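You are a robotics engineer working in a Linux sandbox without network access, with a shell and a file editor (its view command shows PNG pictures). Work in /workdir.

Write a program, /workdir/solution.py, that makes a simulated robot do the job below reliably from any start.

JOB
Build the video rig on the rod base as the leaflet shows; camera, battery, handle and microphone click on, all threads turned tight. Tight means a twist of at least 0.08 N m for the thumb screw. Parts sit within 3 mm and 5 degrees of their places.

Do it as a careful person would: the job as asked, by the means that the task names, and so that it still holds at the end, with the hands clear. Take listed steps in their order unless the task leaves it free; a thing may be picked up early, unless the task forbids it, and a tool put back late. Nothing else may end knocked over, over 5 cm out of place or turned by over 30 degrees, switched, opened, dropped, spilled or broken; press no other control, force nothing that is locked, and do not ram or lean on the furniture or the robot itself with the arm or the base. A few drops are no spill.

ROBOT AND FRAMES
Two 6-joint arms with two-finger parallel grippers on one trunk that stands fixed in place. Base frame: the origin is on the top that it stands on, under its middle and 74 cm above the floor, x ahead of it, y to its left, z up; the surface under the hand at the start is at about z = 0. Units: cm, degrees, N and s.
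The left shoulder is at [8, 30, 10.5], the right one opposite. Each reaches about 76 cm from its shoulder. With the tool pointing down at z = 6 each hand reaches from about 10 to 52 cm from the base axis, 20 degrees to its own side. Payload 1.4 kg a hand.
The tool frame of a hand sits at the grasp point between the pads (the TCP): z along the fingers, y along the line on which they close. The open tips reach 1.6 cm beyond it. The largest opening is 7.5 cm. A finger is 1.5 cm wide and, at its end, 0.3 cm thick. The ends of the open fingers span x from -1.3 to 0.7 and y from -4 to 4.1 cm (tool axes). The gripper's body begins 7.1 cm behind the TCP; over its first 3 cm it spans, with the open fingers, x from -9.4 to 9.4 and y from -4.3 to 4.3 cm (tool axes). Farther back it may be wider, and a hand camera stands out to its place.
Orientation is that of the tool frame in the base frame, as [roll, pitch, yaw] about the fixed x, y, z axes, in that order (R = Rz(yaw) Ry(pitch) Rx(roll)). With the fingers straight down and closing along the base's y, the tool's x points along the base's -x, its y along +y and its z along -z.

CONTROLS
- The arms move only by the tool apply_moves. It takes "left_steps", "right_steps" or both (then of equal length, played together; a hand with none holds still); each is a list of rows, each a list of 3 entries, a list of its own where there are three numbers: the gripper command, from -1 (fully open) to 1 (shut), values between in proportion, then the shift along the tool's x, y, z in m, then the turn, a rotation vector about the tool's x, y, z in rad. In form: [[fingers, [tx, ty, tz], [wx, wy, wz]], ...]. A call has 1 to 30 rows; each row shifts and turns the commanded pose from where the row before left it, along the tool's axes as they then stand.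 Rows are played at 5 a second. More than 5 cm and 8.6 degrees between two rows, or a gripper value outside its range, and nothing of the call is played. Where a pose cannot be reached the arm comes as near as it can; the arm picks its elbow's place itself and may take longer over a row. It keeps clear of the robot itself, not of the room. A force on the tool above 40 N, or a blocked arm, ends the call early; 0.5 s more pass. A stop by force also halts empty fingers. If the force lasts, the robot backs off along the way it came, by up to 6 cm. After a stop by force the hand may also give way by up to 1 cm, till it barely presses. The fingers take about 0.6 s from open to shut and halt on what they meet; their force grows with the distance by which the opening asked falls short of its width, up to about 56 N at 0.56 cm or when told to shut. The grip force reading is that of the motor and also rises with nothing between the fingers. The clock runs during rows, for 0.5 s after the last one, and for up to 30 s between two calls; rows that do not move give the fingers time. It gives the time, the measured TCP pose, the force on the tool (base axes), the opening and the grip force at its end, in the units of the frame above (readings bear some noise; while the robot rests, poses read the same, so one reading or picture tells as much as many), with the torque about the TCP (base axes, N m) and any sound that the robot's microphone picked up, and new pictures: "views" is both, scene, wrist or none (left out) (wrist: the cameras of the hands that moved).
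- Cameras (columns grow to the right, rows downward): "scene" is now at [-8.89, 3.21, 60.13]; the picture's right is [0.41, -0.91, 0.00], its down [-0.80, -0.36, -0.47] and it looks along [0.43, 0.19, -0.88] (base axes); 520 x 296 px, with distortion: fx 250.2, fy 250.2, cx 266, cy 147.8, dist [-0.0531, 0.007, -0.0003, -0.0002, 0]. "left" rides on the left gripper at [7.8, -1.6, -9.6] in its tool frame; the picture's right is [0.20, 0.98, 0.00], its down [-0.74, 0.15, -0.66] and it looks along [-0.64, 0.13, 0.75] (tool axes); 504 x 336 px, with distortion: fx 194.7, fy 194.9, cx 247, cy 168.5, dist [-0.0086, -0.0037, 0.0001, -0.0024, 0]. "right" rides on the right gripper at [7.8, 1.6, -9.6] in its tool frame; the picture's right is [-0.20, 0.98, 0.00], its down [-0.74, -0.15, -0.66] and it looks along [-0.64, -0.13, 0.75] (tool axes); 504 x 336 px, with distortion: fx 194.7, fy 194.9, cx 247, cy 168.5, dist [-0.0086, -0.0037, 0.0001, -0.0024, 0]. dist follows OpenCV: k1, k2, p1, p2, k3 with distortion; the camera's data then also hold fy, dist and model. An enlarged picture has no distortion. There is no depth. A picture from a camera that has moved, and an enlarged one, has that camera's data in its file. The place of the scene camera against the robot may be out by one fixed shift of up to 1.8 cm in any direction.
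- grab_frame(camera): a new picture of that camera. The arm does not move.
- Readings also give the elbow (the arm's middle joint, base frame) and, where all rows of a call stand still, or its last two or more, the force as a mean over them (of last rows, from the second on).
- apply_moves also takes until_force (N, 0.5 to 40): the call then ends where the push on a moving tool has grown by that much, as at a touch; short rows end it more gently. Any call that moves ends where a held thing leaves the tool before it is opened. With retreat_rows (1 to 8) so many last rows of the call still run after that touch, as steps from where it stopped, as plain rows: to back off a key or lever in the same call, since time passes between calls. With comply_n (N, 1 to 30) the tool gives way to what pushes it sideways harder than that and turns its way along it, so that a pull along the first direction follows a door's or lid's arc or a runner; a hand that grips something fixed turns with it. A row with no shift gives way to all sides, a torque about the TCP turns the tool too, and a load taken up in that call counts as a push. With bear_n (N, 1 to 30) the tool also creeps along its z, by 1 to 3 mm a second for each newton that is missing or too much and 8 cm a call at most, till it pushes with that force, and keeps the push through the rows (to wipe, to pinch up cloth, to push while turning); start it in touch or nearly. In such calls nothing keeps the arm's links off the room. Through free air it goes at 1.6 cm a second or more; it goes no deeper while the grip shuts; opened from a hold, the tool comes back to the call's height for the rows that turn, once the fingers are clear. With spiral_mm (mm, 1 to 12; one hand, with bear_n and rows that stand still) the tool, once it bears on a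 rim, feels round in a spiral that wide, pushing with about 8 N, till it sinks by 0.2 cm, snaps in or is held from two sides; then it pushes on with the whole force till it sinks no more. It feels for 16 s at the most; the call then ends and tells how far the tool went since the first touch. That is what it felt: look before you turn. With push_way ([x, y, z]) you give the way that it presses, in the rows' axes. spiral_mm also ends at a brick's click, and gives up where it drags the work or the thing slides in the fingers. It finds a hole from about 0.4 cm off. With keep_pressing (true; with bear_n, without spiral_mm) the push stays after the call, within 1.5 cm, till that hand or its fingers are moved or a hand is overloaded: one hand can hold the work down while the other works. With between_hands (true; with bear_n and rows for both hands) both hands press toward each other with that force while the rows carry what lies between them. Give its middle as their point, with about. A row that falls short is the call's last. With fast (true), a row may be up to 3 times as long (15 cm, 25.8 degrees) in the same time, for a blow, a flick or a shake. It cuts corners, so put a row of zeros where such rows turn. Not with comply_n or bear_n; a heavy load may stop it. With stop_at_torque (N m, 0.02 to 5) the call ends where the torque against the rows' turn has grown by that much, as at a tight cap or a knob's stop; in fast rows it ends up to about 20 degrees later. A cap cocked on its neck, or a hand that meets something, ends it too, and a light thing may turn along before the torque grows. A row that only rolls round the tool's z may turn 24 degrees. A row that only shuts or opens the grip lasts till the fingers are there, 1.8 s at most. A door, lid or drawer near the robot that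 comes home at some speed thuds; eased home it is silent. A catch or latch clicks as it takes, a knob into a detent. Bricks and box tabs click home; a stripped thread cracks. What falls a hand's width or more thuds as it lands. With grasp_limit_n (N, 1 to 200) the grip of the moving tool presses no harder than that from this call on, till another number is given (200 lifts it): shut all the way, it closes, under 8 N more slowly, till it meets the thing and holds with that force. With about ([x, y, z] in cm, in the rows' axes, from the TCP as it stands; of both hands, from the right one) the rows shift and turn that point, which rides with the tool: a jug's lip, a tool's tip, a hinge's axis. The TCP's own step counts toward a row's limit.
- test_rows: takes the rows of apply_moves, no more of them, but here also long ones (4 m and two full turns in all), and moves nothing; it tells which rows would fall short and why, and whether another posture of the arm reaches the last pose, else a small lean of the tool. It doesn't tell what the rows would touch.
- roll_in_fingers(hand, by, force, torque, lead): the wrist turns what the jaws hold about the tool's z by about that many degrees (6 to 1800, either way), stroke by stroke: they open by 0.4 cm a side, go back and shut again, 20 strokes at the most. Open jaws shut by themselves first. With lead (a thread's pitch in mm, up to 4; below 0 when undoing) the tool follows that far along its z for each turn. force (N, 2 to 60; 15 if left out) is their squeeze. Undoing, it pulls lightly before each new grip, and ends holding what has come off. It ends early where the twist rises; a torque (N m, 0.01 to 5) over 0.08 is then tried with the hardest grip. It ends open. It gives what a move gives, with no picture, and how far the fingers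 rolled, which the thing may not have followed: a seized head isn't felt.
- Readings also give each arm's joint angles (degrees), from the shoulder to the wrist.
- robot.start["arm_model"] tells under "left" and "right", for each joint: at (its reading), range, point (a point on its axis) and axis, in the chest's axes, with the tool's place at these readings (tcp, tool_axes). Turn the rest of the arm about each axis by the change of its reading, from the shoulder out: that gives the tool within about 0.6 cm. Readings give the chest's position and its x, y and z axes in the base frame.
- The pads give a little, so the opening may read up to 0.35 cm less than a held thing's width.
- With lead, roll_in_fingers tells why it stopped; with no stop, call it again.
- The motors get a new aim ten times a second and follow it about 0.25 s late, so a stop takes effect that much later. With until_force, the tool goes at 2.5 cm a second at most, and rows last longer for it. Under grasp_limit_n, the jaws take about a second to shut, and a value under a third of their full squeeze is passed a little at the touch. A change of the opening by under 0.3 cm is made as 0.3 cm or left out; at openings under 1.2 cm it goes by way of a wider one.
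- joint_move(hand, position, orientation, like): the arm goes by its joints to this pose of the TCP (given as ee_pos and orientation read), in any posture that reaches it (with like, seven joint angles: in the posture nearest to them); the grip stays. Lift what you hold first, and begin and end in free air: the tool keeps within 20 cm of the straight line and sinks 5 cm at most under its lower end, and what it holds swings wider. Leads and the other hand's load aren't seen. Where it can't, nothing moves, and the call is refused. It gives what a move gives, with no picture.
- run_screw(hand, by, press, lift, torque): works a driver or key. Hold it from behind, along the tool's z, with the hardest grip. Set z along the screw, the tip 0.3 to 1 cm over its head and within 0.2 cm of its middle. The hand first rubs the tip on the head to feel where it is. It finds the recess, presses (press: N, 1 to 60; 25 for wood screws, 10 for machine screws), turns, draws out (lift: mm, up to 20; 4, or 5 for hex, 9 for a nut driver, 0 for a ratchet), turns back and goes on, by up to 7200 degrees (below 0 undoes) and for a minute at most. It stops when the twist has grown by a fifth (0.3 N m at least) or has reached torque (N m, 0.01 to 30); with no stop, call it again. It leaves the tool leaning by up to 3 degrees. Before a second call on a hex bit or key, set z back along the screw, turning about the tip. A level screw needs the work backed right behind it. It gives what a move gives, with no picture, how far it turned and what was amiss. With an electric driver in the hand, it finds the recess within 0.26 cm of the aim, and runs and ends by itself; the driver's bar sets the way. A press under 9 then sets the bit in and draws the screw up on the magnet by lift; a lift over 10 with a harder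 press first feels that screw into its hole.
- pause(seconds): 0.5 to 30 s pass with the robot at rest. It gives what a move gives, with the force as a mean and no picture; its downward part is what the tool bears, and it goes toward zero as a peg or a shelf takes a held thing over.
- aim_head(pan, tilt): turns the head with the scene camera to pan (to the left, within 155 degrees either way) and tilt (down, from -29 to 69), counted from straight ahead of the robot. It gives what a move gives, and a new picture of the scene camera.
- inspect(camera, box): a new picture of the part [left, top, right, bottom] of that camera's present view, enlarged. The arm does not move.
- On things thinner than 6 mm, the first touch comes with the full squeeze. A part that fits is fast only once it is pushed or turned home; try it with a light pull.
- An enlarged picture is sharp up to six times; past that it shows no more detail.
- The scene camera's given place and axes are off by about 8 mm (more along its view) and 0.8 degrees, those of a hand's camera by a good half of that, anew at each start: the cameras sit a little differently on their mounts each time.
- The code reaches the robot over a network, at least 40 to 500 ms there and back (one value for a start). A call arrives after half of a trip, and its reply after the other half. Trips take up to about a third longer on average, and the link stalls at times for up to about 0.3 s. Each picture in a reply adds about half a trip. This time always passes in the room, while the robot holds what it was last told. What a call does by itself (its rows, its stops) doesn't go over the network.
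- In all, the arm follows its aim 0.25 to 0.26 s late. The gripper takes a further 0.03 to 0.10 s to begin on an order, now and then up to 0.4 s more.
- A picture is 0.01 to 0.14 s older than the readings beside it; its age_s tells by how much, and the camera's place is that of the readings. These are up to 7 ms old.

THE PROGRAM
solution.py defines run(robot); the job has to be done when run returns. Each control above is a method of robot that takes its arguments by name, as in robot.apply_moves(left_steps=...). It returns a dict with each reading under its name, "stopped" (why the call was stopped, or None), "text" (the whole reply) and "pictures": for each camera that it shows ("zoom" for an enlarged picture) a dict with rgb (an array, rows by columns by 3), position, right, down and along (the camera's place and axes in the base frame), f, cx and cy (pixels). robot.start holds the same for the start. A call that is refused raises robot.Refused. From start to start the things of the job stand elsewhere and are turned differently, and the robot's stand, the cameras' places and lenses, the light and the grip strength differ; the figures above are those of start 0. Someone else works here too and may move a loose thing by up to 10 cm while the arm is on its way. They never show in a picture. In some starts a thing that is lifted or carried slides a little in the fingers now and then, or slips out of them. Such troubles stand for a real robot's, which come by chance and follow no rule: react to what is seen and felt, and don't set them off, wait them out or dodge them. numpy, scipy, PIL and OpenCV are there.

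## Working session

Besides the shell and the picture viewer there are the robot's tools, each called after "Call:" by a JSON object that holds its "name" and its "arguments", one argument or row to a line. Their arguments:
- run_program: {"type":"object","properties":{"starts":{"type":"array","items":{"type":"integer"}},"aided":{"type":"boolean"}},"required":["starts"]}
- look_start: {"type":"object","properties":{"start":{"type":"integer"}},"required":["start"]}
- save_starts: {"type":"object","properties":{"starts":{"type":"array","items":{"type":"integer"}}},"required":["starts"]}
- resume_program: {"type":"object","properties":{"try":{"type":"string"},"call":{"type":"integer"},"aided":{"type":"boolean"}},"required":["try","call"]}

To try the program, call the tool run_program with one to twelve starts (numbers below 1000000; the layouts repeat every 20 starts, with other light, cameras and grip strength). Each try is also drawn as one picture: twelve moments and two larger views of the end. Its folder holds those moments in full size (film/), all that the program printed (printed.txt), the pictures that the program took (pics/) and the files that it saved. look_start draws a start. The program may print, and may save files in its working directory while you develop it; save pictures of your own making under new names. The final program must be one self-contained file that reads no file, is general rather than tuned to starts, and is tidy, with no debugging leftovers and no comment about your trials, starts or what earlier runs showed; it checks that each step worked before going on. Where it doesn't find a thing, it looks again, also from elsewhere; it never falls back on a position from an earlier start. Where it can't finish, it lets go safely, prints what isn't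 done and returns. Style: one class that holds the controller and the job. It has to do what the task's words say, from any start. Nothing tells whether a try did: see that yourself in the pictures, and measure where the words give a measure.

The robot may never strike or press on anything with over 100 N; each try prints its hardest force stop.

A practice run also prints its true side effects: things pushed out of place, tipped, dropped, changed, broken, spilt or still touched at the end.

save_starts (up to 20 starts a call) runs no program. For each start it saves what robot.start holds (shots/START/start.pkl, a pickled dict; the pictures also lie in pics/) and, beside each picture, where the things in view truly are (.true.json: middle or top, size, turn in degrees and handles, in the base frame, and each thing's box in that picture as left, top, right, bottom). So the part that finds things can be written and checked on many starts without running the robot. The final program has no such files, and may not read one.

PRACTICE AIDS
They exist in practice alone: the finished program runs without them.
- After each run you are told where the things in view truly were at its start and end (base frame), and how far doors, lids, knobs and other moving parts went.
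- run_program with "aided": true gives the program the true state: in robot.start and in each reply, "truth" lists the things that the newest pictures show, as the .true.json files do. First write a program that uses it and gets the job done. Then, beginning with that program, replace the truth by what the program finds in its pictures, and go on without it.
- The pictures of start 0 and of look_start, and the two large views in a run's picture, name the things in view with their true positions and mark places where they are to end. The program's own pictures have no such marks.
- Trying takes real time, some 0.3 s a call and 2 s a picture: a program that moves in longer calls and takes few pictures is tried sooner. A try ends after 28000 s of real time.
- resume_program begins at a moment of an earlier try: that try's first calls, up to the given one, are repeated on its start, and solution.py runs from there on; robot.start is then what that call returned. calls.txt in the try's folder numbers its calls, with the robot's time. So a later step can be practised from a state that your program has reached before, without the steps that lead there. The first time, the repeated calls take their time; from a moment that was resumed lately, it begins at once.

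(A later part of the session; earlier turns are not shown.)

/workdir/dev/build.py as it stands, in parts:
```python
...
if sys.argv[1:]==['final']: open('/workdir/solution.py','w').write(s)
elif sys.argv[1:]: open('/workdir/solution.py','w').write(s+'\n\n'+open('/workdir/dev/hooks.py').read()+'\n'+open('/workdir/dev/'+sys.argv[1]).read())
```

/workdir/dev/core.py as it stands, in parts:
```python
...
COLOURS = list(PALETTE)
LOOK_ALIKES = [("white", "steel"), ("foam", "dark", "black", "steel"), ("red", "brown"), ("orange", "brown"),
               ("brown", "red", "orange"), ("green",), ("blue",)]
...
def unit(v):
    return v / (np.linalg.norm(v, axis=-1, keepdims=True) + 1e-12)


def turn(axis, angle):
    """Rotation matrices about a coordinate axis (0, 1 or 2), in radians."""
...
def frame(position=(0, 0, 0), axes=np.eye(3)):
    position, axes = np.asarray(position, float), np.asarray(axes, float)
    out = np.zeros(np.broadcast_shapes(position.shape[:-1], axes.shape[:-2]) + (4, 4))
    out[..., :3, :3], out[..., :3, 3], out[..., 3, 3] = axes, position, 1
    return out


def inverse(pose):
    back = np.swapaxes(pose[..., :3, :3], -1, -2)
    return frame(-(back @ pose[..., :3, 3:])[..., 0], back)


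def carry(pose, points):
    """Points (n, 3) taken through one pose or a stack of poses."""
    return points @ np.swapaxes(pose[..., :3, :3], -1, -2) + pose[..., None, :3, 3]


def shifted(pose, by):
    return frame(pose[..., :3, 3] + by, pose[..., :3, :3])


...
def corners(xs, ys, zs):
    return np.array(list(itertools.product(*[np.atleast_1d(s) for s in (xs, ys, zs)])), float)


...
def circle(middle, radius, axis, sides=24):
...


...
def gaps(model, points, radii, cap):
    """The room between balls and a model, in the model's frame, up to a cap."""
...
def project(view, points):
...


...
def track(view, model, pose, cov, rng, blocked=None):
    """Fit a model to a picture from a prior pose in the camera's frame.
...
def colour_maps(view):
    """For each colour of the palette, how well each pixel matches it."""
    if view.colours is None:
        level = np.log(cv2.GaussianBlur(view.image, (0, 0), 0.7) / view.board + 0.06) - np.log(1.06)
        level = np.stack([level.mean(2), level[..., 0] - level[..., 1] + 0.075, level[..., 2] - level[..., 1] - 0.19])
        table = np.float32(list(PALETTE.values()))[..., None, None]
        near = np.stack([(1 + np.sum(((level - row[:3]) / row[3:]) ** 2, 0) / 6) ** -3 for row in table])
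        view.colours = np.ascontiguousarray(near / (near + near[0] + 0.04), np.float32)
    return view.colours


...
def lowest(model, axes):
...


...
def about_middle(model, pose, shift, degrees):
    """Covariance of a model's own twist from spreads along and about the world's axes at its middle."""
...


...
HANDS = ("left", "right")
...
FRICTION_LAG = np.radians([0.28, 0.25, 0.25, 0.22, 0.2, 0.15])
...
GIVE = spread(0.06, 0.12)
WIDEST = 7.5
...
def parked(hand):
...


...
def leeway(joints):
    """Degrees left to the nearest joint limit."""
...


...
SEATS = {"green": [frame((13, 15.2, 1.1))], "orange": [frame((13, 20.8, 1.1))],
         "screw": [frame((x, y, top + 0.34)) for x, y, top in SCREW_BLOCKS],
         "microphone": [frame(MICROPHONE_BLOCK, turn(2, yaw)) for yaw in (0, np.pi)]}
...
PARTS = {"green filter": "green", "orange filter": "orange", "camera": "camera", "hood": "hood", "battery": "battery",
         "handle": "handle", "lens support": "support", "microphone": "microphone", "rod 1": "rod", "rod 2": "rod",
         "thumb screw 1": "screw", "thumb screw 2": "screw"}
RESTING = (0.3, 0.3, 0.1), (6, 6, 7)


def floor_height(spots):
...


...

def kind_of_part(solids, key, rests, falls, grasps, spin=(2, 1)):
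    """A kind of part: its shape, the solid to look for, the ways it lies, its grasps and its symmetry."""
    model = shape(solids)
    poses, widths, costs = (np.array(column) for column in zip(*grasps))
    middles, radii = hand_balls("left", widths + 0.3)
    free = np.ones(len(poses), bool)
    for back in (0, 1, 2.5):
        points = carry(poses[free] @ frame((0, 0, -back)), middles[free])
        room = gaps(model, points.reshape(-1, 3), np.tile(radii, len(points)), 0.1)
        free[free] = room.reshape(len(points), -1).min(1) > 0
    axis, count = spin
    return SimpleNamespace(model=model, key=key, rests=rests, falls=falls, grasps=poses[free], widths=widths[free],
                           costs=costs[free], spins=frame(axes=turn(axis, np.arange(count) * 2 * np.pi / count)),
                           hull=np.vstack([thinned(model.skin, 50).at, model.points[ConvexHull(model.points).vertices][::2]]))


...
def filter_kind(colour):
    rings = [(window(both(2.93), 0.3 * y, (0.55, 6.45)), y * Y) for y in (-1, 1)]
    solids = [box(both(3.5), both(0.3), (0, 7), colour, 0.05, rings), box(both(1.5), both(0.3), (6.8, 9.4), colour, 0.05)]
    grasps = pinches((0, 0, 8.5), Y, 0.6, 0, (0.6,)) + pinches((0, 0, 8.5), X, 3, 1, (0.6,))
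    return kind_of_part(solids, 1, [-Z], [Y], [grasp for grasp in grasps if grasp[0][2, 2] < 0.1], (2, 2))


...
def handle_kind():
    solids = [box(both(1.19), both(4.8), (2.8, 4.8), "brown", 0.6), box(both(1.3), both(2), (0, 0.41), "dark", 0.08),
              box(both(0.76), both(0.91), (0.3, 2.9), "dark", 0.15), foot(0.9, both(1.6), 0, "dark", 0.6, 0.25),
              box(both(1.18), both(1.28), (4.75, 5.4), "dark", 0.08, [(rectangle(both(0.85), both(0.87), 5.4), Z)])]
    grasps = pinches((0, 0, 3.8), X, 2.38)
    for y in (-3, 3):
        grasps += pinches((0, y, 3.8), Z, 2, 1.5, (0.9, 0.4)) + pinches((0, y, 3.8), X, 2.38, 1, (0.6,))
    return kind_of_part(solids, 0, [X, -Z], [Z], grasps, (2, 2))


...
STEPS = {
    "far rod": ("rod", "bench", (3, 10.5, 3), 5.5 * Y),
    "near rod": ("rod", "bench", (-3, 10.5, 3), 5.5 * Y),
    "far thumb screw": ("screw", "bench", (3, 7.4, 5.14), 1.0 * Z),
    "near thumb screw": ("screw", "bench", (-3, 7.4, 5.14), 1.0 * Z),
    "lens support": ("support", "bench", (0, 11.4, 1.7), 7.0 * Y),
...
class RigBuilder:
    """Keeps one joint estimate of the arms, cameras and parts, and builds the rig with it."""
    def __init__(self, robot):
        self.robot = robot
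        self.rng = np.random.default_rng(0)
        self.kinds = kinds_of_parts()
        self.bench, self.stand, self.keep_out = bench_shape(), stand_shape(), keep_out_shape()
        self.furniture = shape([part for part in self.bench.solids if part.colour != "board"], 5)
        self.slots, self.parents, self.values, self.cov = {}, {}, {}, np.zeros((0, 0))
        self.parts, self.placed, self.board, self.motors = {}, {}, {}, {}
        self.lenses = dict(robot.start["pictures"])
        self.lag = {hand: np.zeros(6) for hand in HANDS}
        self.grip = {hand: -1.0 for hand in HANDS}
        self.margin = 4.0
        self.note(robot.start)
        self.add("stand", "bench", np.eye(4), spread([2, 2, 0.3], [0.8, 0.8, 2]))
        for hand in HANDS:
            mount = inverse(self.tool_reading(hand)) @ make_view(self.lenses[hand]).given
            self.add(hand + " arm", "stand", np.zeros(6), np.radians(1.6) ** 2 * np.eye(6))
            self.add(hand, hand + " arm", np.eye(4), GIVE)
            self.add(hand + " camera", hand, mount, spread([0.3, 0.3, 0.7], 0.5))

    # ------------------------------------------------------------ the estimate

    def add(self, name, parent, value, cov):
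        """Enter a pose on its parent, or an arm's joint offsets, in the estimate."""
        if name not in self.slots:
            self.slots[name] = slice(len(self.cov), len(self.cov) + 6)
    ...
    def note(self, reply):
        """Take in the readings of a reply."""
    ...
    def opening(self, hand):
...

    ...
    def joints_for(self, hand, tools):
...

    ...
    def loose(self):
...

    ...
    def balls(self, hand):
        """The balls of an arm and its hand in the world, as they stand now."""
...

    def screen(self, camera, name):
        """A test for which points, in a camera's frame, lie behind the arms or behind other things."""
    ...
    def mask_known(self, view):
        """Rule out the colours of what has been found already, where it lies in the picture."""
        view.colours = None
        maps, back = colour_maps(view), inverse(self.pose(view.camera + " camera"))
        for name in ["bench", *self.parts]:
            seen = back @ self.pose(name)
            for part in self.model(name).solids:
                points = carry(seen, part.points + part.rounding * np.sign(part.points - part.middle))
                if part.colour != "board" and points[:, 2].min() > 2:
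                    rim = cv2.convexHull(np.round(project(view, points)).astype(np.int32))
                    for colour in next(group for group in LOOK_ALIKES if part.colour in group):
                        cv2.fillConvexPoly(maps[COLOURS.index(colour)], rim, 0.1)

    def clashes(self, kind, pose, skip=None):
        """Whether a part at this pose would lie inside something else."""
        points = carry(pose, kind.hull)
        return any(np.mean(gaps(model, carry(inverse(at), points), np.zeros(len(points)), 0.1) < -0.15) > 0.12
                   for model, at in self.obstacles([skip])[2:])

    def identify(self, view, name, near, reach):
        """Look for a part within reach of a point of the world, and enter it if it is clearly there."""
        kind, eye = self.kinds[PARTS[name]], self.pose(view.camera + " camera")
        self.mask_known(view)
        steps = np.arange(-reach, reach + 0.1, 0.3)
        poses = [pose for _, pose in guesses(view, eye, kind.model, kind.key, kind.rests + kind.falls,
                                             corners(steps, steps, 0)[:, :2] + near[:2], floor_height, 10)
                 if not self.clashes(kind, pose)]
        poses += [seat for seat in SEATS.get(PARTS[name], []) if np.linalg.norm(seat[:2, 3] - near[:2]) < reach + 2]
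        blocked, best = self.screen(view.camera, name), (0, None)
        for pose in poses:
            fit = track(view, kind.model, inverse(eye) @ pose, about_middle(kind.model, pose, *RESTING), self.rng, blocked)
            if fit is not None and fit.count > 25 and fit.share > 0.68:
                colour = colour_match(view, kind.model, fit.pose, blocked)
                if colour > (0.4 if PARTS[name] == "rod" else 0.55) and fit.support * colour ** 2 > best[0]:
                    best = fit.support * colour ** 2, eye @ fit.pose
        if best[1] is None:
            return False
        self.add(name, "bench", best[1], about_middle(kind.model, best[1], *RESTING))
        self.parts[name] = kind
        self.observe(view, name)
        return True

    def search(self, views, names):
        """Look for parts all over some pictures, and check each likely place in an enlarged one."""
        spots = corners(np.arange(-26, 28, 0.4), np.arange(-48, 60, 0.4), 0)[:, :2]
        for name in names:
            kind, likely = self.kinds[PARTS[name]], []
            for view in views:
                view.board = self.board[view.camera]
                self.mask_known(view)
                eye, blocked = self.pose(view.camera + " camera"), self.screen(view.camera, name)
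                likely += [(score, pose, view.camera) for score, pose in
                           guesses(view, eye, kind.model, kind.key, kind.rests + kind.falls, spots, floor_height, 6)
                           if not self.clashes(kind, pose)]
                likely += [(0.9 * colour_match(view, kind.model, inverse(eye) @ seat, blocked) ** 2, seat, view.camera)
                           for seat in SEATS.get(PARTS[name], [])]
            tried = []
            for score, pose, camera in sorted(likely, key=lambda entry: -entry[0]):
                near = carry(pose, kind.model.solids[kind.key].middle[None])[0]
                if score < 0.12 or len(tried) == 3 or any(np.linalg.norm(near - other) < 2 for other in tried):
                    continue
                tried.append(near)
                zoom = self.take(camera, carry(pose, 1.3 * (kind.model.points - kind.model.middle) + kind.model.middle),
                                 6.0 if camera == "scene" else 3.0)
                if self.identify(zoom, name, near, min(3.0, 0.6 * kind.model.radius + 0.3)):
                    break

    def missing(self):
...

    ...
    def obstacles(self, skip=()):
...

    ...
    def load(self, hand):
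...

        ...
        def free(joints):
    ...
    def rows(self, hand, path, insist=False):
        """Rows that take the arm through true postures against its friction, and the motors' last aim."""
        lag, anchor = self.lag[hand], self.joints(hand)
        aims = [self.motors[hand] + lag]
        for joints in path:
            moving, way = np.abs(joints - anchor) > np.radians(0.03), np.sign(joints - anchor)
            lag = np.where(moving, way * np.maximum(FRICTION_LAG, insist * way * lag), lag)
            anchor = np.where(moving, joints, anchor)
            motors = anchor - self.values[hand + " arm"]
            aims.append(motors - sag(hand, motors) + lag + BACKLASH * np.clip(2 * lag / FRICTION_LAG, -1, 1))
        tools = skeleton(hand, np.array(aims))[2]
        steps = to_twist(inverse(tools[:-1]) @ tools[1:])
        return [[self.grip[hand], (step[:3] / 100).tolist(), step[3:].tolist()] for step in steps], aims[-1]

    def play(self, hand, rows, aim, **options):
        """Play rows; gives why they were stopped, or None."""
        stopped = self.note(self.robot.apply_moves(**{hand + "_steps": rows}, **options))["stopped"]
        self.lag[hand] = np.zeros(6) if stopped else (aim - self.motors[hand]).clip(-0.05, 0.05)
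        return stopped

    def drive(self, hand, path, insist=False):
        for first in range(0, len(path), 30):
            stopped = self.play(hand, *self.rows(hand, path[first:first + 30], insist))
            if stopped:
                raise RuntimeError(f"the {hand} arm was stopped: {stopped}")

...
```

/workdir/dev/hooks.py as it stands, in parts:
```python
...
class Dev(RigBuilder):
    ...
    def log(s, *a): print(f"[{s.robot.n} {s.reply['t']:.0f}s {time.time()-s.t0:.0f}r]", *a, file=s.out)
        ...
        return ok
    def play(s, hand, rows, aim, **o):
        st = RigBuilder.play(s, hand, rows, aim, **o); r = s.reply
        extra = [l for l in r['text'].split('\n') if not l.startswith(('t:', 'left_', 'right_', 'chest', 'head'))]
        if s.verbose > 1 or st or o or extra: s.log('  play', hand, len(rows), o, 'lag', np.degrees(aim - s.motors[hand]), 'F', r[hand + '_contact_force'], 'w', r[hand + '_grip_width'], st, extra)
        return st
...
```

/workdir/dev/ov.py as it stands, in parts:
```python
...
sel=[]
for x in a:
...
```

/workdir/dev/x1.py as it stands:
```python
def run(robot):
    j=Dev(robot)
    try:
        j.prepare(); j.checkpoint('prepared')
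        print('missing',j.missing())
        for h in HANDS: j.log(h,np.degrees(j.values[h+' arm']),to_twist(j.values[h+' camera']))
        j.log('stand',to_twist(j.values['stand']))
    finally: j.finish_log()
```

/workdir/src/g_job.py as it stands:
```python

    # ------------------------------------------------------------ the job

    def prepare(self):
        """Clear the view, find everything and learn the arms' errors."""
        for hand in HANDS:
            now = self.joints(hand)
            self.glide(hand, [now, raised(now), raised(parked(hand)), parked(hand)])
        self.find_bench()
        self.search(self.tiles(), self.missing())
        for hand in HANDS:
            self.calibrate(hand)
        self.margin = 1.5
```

```bash
cd /workdir; python3 - <<'E'
p='/workdir/src/a_geo.py';s=open(p).read()
s=s.replace("view.colours = np.ascontiguousarray(near / (near + near[0] + 0.04), np.float32)","""behind = near[0] + 0.04 + np.multiply.outer(np.float32(np.arange(len(near)) > 1), 0.6 * near[1])
        view.colours = np.ascontiguousarray(near / (near + behind), np.float32)""")
open(p,'w').write(s)
p='/workdir/src/d_belief.py';s=open(p).read()
s=s.replace('''        for name in ["bench", *self.parts]:
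            seen = back @ self.pose(name)
            for part in self.model(name).solids:
''','''        for hand in HANDS:
            middles, radii = self.balls(hand)
            for middle, radius in zip(carry(back, middles), radii):
                if middle[2] > 6:
                    for colour in LOOK_ALIKES[1]:
                        cv2.circle(maps[COLOURS.index(colour)], tuple(project(view, middle).astype(int).tolist()),
                                   int(view.f * radius / middle[2]), 0.1, -1)
        for model, pose in [(self.stand, self.values["stand"])] + self.obstacles()[2:]:
            seen = back @ pose
            for part in model.solids:
''')
s=s.replace('''if part.colour != "board" and points[:, 2].min() > 2:''','''if points[:, 2].min() > 2:''')
s=s.replace('''    def clashes(self, kind, pose, skip=None):
        """Whether a part at this pose would lie inside something else."""
        points = carry(pose, kind.hull)
        return any(np.mean(gaps(model, carry(inverse(at), points), np.zeros(len(points)), 0.1) < -0.15) > 0.12
                   for model, at in self.obstacles([skip])[2:])
''','''    def clashes(self, kind, pose):
        """Whether a part at this pose would lie inside something else."""
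        points = carry(pose, kind.hull)
        return any(np.mean(gaps(model, carry(inverse(at), points), np.zeros(len(points)), 0.1) < -0.3) > 0.25
                   for model, at in self.obstacles() if model is not self.keep_out or kind is not self.kinds["screw"])
''')
s=s.replace("fit.count > 25 and fit.share > 0.68","fit.count > 25 and fit.share > 0.74")
s=s.replace('''(0.4 if PARTS[name] == "rod" else 0.55)''','''(0.35 if PARTS[name] == "rod" else 0.5)''')
s=s.replace("if score < 0.12 or len(tried) == 3","if score < 0.1 or len(tried) == 5")
s=s.replace('''        poses += [seat for seat in SEATS.get(PARTS[name], []) if np.linalg.norm(seat[:2, 3] - near[:2]) < reach + 2]
        blocked, best = self.screen(view.camera, name), (0, None)
        for pose in poses:
            fit = track(view, kind.model, inverse(eye) @ pose, about_middle(kind.model, pose, *RESTING), self.rng, blocked)
''','''        poses = [(pose, RESTING, 1.0) for pose in poses]
        poses += [(seat, SEATED, 1.2) for seat in SEATS.get(PARTS[name], []) if np.linalg.norm(seat[:2, 3] - near[:2]) < reach + 2]
        blocked, best = self.screen(view.camera, name), (0, None, None)
        for pose, play, bonus in poses:
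            fit = track(view, kind.model, inverse(eye) @ pose, about_middle(kind.model, pose, *play), self.rng, blocked)
''')
s=s.replace('''fit.support * colour ** 2 > best[0]:
                    best = fit.support * colour ** 2, eye @ fit.pose''','''bonus * fit.support * colour ** 2 > best[0]:
                    best = bonus * fit.support * colour ** 2, eye @ fit.pose, play''')
s=s.replace("about_middle(kind.model, best[1], *RESTING))","about_middle(kind.model, best[1], *best[2]))")
open(p,'w').write(s)
p='/workdir/src/c_parts.py';s=open(p).read()
s=s.replace("RESTING = (0.3, 0.3, 0.1), (6, 6, 7)\n","RESTING, SEATED = ((0.3, 0.3, 0.1), (6, 6, 7)), ((0.15, 0.15, 0.1), 2.5)\n")
open(p,'w').write(s)
p='/workdir/src/e_move.py';s=open(p).read()
s=s.replace('''        return [[self.grip[hand], (step[:3] / 100).tolist(), step[3:].tolist()] for step in steps], aims[-1]
''','''        return [[self.grip[hand], (step[:3] / 100).tolist(), step[3:].tolist()] for step in steps], aims[-1], np.sign(lag)
''')
s=s.replace('''    def play(self, hand, rows, aim, **options):
        """Play rows; gives why they were stopped, or None."""
        stopped = self.note(self.robot.apply_moves(**{hand + "_steps": rows}, **options))["stopped"]
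        self.lag[hand] = np.zeros(6) if stopped else (aim - self.motors[hand]).clip(-0.05, 0.05)
        return stopped
''','''    def play(self, hand, rows, aim, way=None, **options):
        """Play rows; gives why they were stopped, or None. Joints that ran freely trail by their friction alone."""
        before = self.motors[hand]
        stopped = self.note(self.robot.apply_moves(**{hand + "_steps": rows}, **options))["stopped"]
        lag = aim - self.motors[hand]
        if way is not None:
            ran = np.abs(self.motors[hand] - before) > np.radians(0.15)
            lag = np.where(ran, way * FRICTION_LAG, lag.clip(-2.2 * FRICTION_LAG, 2.2 * FRICTION_LAG))
        self.lag[hand] = np.zeros(6) if stopped else lag
        return stopped
''')
s=s.replace('''        for first in range(0, len(path), 30):
            stopped = self.play(hand, *self.rows(hand, path[first:first + 30], insist))
''','''        for piece in np.array_split(path, -(-len(path) // 30)):
            stopped = self.play(hand, *self.rows(hand, piece, insist))
''')
open(p,'w').write(s)
p='/workdir/dev/hooks.py';s=open(p).read()
s=s.replace("def play(s, hand, rows, aim, **o):\n        st = RigBuilder.play(s, hand, rows, aim, **o)","def play(s, hand, rows, aim, way=None, **o):\n        st = RigBuilder.play(s, hand, rows, aim, way, **o)")
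s=s.replace("('t:', 'left_', 'right_', 'chest', 'head')","('t:', 'left_', 'right_', 'chest', 'head', 'left joints', 'right joints')")
s=s.replace("if s.verbose > 1 or st or o or extra:","if s.verbose > 1 or st or o or extra or way is None:")
s+='''    def plan(s, name, *a, **k):
        t = time.time(); p = RigBuilder.plan(s, name, *a, **k)
        s.log(f'PLAN {name} {time.time()-t:.1f}s', [(m.hand, m.to.pose[:3, 3].round(1).tolist(), 'tool z', (m.to.pose @ m.to_spin @ m.grasp)[:3, 2].round(2).tolist(), round(float(m.cost), 1)) for m in p]); return p
'''
open(p,'w').write(s)
E
cat > src/f_plan.py <<'E'

    # ------------------------------------------------------------ planning

    def price(self, kind, place, grasps):
        """What each hand, spin and grasp costs at a place, going by the arms' reach."""
        tools = place.pose @ kind.spins[:, None] @ grasps.poses
        bulk = carry(tools, np.array([(-8.2, 3.1, -7.1), (-8.2, -3.1, -7.1), (8.3, 0, -10.3), (-4.4, 0, -16.6)]))
        fit = (bulk[..., 2] > [1.6, 1.6, 2, 4]).all(-1) & (tools[..., 2, 2] < place.steepness)
        tools, place.checked = tools[fit], False
        place.costs = np.full((2,) + fit.shape, np.inf)
        for costs, hand in zip(place.costs, HANDS):
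            left = np.min([leeway(self.joints_for(hand, at))
                           for at in (tools, tools @ frame(-APPROACH * Z), shifted(tools, place.way))], 0)
            costs[fit] = np.where(left > 0, 3 / (left.clip(0) + 3) + 0.5 * (1 + tools[:, 2, 2]) + place.cost, np.inf)

    def check_room(self, name, place, grasps):
        """Add what it costs that the hand comes close to other things at a place."""
        place.checked = True
        for costs, hand in zip(place.costs, HANDS):
            spins, which = np.nonzero(np.isfinite(costs))
            for some in np.array_split(np.arange(len(spins)), len(spins) // 60 + 1) if len(spins) else ():
                tools = place.pose @ self.parts[name].spins[spins[some]] @ grasps.poses[which[some]]
                widths = grasps.widths[which[some]]
                poses = [tools @ frame(-back * APPROACH * Z) for back in (0, 0.4, 1)]
                poses += [shifted(tools, share * place.way) for share in (0.5, 1)]
                openings = np.concatenate(3 * [np.minimum(widths + CLEARANCE, WIDEST)] + 2 * [widths])
                room = self.room(hand, self.joints_for(hand, np.vstack(poses)), openings, [name], None, 0.5)
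                room = room.reshape(5, -1).min(0)
                costs[spins[some], which[some]] += np.where(room > 0.02, 0.25 / room.clip(0.02) - 0.5, np.inf)

    def free_places(self, name):
        """Places on the board and the table where a part could be set down to take it anew."""
        kind = self.parts[name]
        spots = corners(np.arange(-16, 19, 1.5), np.arange(-33, 47, 1.5), 0)
        radius = kind.model.radius
        rim = floor_height(spots[:, None] + circle((0, 0, 0), min(0.6 * radius, 4.5), 2, 12))
        spots = spots[np.ptp(rim, axis=1) == 0] + 1.5 * Z
        room = np.min([gaps(model, carry(inverse(pose), spots), np.zeros(len(spots)), 14) for model, pose in self.obstacles([name])], 0)
        places = []
        for _ in range(12):
            spot = spots[room.argmax()]
            if room.max() < min(radius, 4.5) + 1:
                break
            room[np.linalg.norm(spots - spot, axis=1) < 8] = 0
            for down, yaw in itertools.product(kind.rests, np.radians(np.arange(0, 360, 30))):
                axes = turn(2, yaw) @ Rotation.align_vectors([-Z], [down])[0].as_matrix()
                position = (spot - axes @ kind.model.middle) * [1, 1, 0] + (floor_height(spot) - lowest(kind.model, axes)) * Z
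                points = carry(frame(position, axes), kind.hull)
                if all(gaps(model, carry(inverse(pose), points), np.zeros(len(points)), 1.5).min() >= 1.5
                       for model, pose in self.obstacles([name])):
                    places.append(make_place(frame(position, axes), 3 * Z, cost=kind.unsteady * (down @ Z < -0.9)))
        return places

    def seats(self, name):
        """The part's holders that are free."""
        kind = self.parts[name]
        return [make_place(seat, 2.5 * Z, seat=True) for seat in SEATS.get(PARTS[name], [])
                if all(gaps(model, carry(inverse(pose), carry(seat, kind.hull)), np.zeros(len(kind.hull)), 0.5).min() >= 0.5
                       for model, pose in self.obstacles([name])[3:])]

    def plan(self, name, goal):
        """The cheapest moves that bring a part to a goal, setting it down on the way where needed."""
        kind, holder = self.parts[name], self.parents[name]
        grasps = SimpleNamespace(poses=kind.grasps, widths=kind.widths, costs=kind.costs + self.mishaps.get(name, 0))
        start = make_place(self.pose(name), self.lift(name))
        if holder in HANDS:
            grasps = SimpleNamespace(poses=np.vstack([kind.grasps, inverse(self.values[name])[None]]),
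                                     widths=np.r_[kind.widths, self.opening(holder)], costs=np.r_[grasps.costs, 0])
        places, best = [], None
        for more in (lambda: [start, goal] + self.seats(name), lambda: self.free_places(name)):
            for place in more():
                self.price(kind, place, grasps)
                places.append(place)
            if holder in HANDS:
                start.costs[:], start.checked = np.inf, True
                start.costs[HANDS.index(holder), 0, -1] = 0
            best = self.cheapest(name, places, grasps)
            if best and sum(move.cost for move in best) < REGRASP * (len(best) + 1.8):
                break
        if not best:
            raise RuntimeError(f"no way to take the {name} to its place")
        return best

    def cheapest(self, name, places, grasps):
        """The best chain of moves from the first place to the second; room is checked only where it leads."""
        spins = self.parts[name].spins
        costs = np.array([place.costs.min(1).ravel() for place in places])
        while True:
            total, stages = np.r_[0, np.full(len(places) - 1, np.inf)], []
            for _ in range(4):
                holding = total[:, None] + costs
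                arriving = holding.min(0) + np.tile(grasps.costs, 2) + REGRASP + costs
                total = arriving.min(1)
                stages.append((total, arriving.argmin(1), holding.argmin(0)))
            count = int(np.argmin([total[1] for total, _, _ in stages]))
            if np.isinf(stages[count][0][1]):
                return None
            moves, end, used = [], 1, {0}
            for total, holds, origins in stages[count::-1]:
                hold, origin = holds[end], origins[holds[end]]
                side, which = divmod(hold, len(grasps.poses))
                moves.insert(0, SimpleNamespace(
                    hand=HANDS[side], which=which, grasp=grasps.poses[which], width=grasps.widths[which], to=places[end],
                    spin=spins[places[origin].costs[side, :, which].argmin()],
                    to_spin=spins[places[end].costs[side, :, which].argmin()],
                    cost=costs[origin, hold] + costs[end, hold] + grasps.costs[which] + REGRASP))
                used.add(end)
                end = origin
            unchecked = [index for index in used if not places[index].checked]
            if not unchecked:
                return moves
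            for index in unchecked:
                self.check_room(name, places[index], grasps)
                costs[index] = places[index].costs.min(1).ravel()

    def lift(self, name):
        """The way that a part has to be lifted to come clear."""
        return 3.0 * Z
E
python3 - <<'E'
p='/workdir/src/c_parts.py';s=open(p).read()
s=s.replace("def kind_of_part(solids, key, rests, falls, grasps, spin=(2, 1)):","def kind_of_part(solids, key, rests, falls, grasps, spin=(2, 1), unsteady=0.0):")
s=s.replace("costs=costs[free], spins=","costs=costs[free], unsteady=unsteady, spins=")
s=s.replace("return kind_of_part(solids, 0, [X, -Z], [Z], grasps, (2, 2))","return kind_of_part(solids, 0, [X, -Z], [Z], grasps, (2, 2), 2.0)")
s=s.replace('''return kind_of_part(solids, 1, [-Z], [Y], [grasp for grasp in grasps if grasp[0][2, 2] < 0.1], (2, 2))''','''return kind_of_part(solids, 1, [Y], [], [grasp for grasp in grasps if grasp[0][2, 2] < 0.1], (2, 2))''')
s+='''

APPROACH, CLEARANCE, REGRASP = 4.0, 1.1, 4.0


def make_place(pose, way, cost=0.0, steepness=0.5, seat=False):
    """Where a part may be put, the way it comes in from, and how steeply the tool must point down there."""
    return SimpleNamespace(pose=pose, way=np.asarray(way), cost=cost, steepness=steepness, seat=seat)
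'''
open(p,'w').write(s)
p='/workdir/src/d_belief.py';s=open(p).read()
s=s.replace("self.parts, self.placed, self.board, self.motors = {}, {}, {}, {}","self.parts, self.placed, self.mishaps, self.board, self.motors = {}, {}, {}, {}, {}")
open(p,'w').write(s)
E
python3 dev/build.py x1.py; cd dev; cat > t16.py <<'E'
# offline planner test: parts from the scene datasets
from core import *
import pickle,time,glob,sys
np.set_printoptions(suppress=True,linewidth=170,precision=2)
db=pickle.load(open('db.pkl','rb'));print(db[0].keys())
class Fake:
    def __init__(s,n): s.start=pickle.load(open(f'/workdir/shots/{n}/start.pkl','rb'))
KN={'mic':'microphone','slide':'orange'}
j0=None
for sid in sorted({d['id'] for d in db}):
    ds=[d for d in db if d['id']==sid]
    if sys.argv[1:] and str(sid) not in sys.argv[1:]: continue
    j=RigBuilder(Fake(3));j.joints=lambda h:parked(h);j.values['stand']=frame(-ds[0]['b'])
    for d in ds:
        k=KN.get(d['kind'],d['kind'])
        if k=='orange': continue
        n=[n for n in j.missing() if PARTS[n]==k][0];j.add(n,'bench',d['pose'],GIVE);j.parts[n]=j.kinds[k]
    for k in ('green','orange'): j.add(k+' filter','bench',SEATS[k][0],GIVE);j.parts[k+' filter']=j.kinds[k]
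    print('==',sid,ds[0]['b'],j.missing())
    for step,(k,carrier,at,way) in STEPS.items():
        ns=[n for n in j.loose() if PARTS[n]==k]
        if not ns: continue
        n=ns[0];G=j.pose(carrier)@frame(at) if carrier in j.parts or carrier=='bench' else None
        t=time.time()
        try:
            p=j.plan(n,make_place(G,way+unit(way)*1.0,steepness=-.999 if k=='screw' else .5))
            print(f'{step:17} {time.time()-t:4.1f}s',[(m.hand[0],m.to.pose[:3,3].round().tolist() if m is not p[-1] else '',int(np.degrees(np.arccos(-(m.to.pose@m.to_spin@m.grasp)[2,2]))),round(float(m.cost),1)) for m in p])
        except RuntimeError as e: print(step,e,time.time()-t)
        j.values[n]=G;j.placed[step]=n
E
python3 t16.py 2>&1 | sed 's/np.float64//g' | head -60
```

```text
dict_keys(['id', 'kind', 'pic', 'cam', 'pose', 'share', 't', 'b', 'board', 'col'])
== 017_start0 [25.  7.  0.] []
far rod no way to take the rod 1 to its place 0.8900949954986572
near rod           0.4s [('l', '', 0, 7.8)]
far thumb screw no way to take the thumb screw 1 to its place 1.7032408714294434
near thumb screw no way to take the thumb screw 2 to its place 29.229785203933716
lens support       1.1s [('l', [2.0, 26.0, 1.0], 30, 6.4), ('l', '', 7, 4.8)]
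camera             3.5s [('r', [-9.0, -15.0, 1.0], 75, 7.6), ('r', '', 22, 4.4)]
hood               0.0s [('l', '', 22, 4.5)]
green filter       0.2s [('l', '', 30, 5.0)]
orange filter      0.2s [('l', '', 30, 9.6)]
battery            1.0s [('r', '', 75, 5.3)]
handle             8.4s [('r', [-7.0, -19.0, 2.0], 15, 6.3), ('r', '', 90, 7.0)]
microphone no way to take the microphone to its place 10.884445190429688
== 018_start2 [30.  7.  0.] []
far rod            0.5s [('l', '', 0, 7.3)]
near rod           0.5s [('l', '', 0, 6.0)]
far thumb screw no way to take the thumb screw 1 to its place 1.5670013427734375
near thumb screw no way to take the thumb screw 2 to its place 1.6437427997589111
lens support       0.2s [('l', '', 0, 5.1)]
camera             3.5s [('r', [-3.0, -28.0, 1.0], 60, 6.9), ('r', '', 30, 4.4)]
hood               0.0s [('l', '', 22, 4.4)]
green filter       0.1s [('l', '', 30, 4.9)]
orange filter      0.1s [('l', '', 30, 9.6)]
battery no way to take the battery to its place 2.4317336082458496
handle             0.6s [('r', '', 90, 6.8)]
microphone no way to take the microphone to its place 1.1126906871795654
== 019_start1 [30.  7.  0.] []
far rod            0.6s [('l', '', 0, 8.0)]
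near rod no way to take the rod 2 to its place 1.0418424606323242
far thumb screw   30.1s [('r', [-13.0, -11.0, 1.0], 22, 11.4), ('r', [-2.0, -15.0, 2.0], 0, 5.3), ('r', [13.0, 1.0, 2.0], 52, 8.1), ('l', '', 0, 5.0)]
near thumb screw  11.6s [('l', [-2.0, -15.0, 2.0], 30, 7.5), ('r', [13.0, 1.0, 2.0], 52, 8.1), ('l', '', 0, 5.0)]
lens support       0.2s [('l', '', 7, 6.8)]
camera             1.9s [('l', [-2.0, -26.0, 1.0], 60, 6.6), ('l', '', 52, 4.7)]
hood               0.5s [('l', [-18.0, 42.0, 0.0], 15, 4.6), ('l', '', 7, 5.0)]
green filter       0.1s [('l', '', 30, 4.9)]
orange filter      0.1s [('l', '', 30, 9.6)]
battery            8.7s [('r', [-8.0, -20.0, 3.0], 7, 4.5), ('r', '', 60, 4.6)]
handle             0.7s [('r', '', 37, 4.5)]
microphone no way to take the microphone to its place 9.11879587173462
== 019_start3 [30. -8.  0.] []
far rod no way to take the rod 1 to its place 0.990419864654541
near rod           0.4s [('l', '', 0, 7.3)]
far thumb screw   41.3s [('l', [-16.0, 17.0, 1.0], 0, 5.8), ('l', [1.0, 27.0, 2.0], 0, 5.2), ('r', [13.0, 6.0, 2.0], 52, 8.4), ('r', '', 0, 5.7)]
near thumb screw no way to take the thumb screw 2 to its place 1.9815890789031982
lens support no way to take the lens support to its place 0.5195815563201904
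camera             4.0s [('r', [0.0, -27.0, 1.0], 75, 8.6), ('r', '', 22, 4.3)]
hood               0.1s [('l', '', 30, 4.5)]
green filter       0.3s [('l', '', 30, 5.0)]
orange filter      0.3s [('r', '', 45, 5.9)]
battery            0.9s [('r', '', 60, 4.6)]
handle             8.2s [('r', [7.0, -26.0, 2.0], 7, 6.4), ('r', '', 90, 6.8)]
microphone no way to take the microphone to its place 7.653656959533691
== 019_start4 [30.  2.  0.] []
far rod            0.5s [('l', '', 0, 7.0)]
near rod           0.5s [('l', '', 0, 6.0)]
far thumb screw no way to take the thumb screw 1 to its place 18.073501110076904
near thumb screw no way to take the thumb screw 2 to its place 1.6652235984802246
lens support       0.1s [('l', '', 0, 6.9)]
camera             3.2s [('l', [-12.0, 14.0, 3.0], 15, 7.1), ('r', [-2.0, -21.0, 1.0], 61, 6.7), ('r', '', 22, 4.3)]
```

```bash
cd /workdir/dev; ls ../src
python3 - <<'E'
s=open('t16.py').read()
s=s.replace("except RuntimeError as e: print(step,e,time.time()-t)","""except RuntimeError as e:
            K=j.parts[n];g=SimpleNamespace(poses=K.grasps,widths=K.widths,costs=K.costs);out=[]
            for pl in [make_place(j.pose(n),j.lift(n)),make_place(G,way+unit(way),steepness=-.999 if k=='screw' else .5)]+j.seats(n):
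                j.price(K,pl,g);a=np.isfinite(pl.costs).sum((1,2));j.check_room(n,pl,g);out.append((a.tolist(),np.isfinite(pl.costs).sum((1,2)).tolist()))
            print(f'{step:17} FAIL {time.time()-t:.0f}s at',(j.pose(n)[:3,3]).round(1),'up',j.pose(n)[2,:3],out)""")
s=s.replace("            print(f'{step:17} {time","            if os.environ.get('V'): print(f'{step:17} {time").replace("import pickle,","import os,pickle,")
open('t16.py','w').write(s)
E
timeout 550 python3 t16.py 017_start0 018_start2 019_start1 019_start3 2>&1 | sed 's/np.float64//g'
```

```text
a_geo.py
b_arm.py
c_parts.py
d_belief.py
e_move.py
f_plan.py
g_job.py
dict_keys(['id', 'kind', 'pic', 'cam', 'pose', 'share', 't', 'b', 'board', 'col'])
== 017_start0 [25.  7.  0.] []
far rod           FAIL 2s at [-2.7 17.   1.5] up [-0.19  0.03  0.98] [([168, 40], [0, 0]), ([176, 36], [76, 0])]
far thumb screw   FAIL 4s at [10.2 24.7  1.7] up [-1.    0.01 -0.03] [([136, 66], [0, 0]), ([32, 0], [32, 0]), ([300, 138], [190, 90]), ([316, 96], [178, 58])]
near thumb screw  FAIL 31s at [20.4 12.1  1.8] up [-1.   -0.   -0.02] [([198, 38], [34, 0]), ([34, 0], [34, 0]), ([300, 138], [186, 86]), ([316, 96], [178, 58])]
microphone        FAIL 12s at [  9.9 -11.9   1.8] up [0.99 0.01 0.17] [([22, 21], [2, 4]), ([30, 33], [25, 26]), ([39, 62], [23, 39]), ([42, 42], [25, 28])]
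== 018_start2 [30.  7.  0.] []
far thumb screw   FAIL 3s at [20.8 -2.8  1.7] up [-1.   -0.08  0.05] [([98, 78], [0, 0]), ([34, 0], [34, 0]), ([254, 108], [156, 64]), ([290, 58], [162, 32])]
near thumb screw  FAIL 3s at [ 7.  18.9  1.6] up [-1.   -0.03  0.08] [([160, 46], [0, 0]), ([32, 0], [32, 0]), ([254, 108], [152, 60]), ([290, 58], [162, 32])]
battery           FAIL 3s at [ 22.3 -25.9   2.2] up [-0.22 -0.98 -0.  ] [([12, 8], [0, 0]), ([176, 184], [46, 88])]
microphone        FAIL 2s at [ 18.3 -11.5   2.4] up [ 0.98  0.13 -0.14] [([4, 16], [0, 0]), ([28, 35], [28, 34]), ([33, 63], [20, 40]), ([40, 43], [20, 25])]
== 019_start1 [30.  7.  0.] []
near rod          FAIL 2s at [18.1 29.4  1.5] up [-0.02 -0.04  1.  ] [([206, 0], [56, 0]), ([172, 38], [0, 0])]
microphone        FAIL 9s at [11.  -3.2  1.9] up [0.99 0.01 0.14] [([18, 29], [1, 1]), ([28, 35], [28, 34]), ([33, 63], [20, 40]), ([40, 43], [20, 25])]
== 019_start3 [30. -8.  0.] []
far rod           FAIL 1s at [-8.2 28.7  1.6] up [-0.01  0.    1.  ] [([158, 40], [90, 2]), ([84, 70], [0, 0])]
near thumb screw  FAIL 2s at [21.4  2.5  1. ] up [-0.98 -0.03 -0.19] [([66, 90], [0, 0]), ([32, 32], [32, 32]), ([110, 248], [38, 164]), ([146, 172], [68, 120])]
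lens support      FAIL 0s at [ 2.1 16.6  0.6] up [-0.    0.06  1.  ] [([34, 16], [0, 0]), ([22, 24], [16, 12])]
microphone        FAIL 7s at [10.7 -9.3  1.8] up [ 0.97 -0.06  0.23] [([16, 33], [1, 7]), ([26, 42], [25, 42]), ([12, 76], [4, 55]), ([19, 62], [6, 39])]
```

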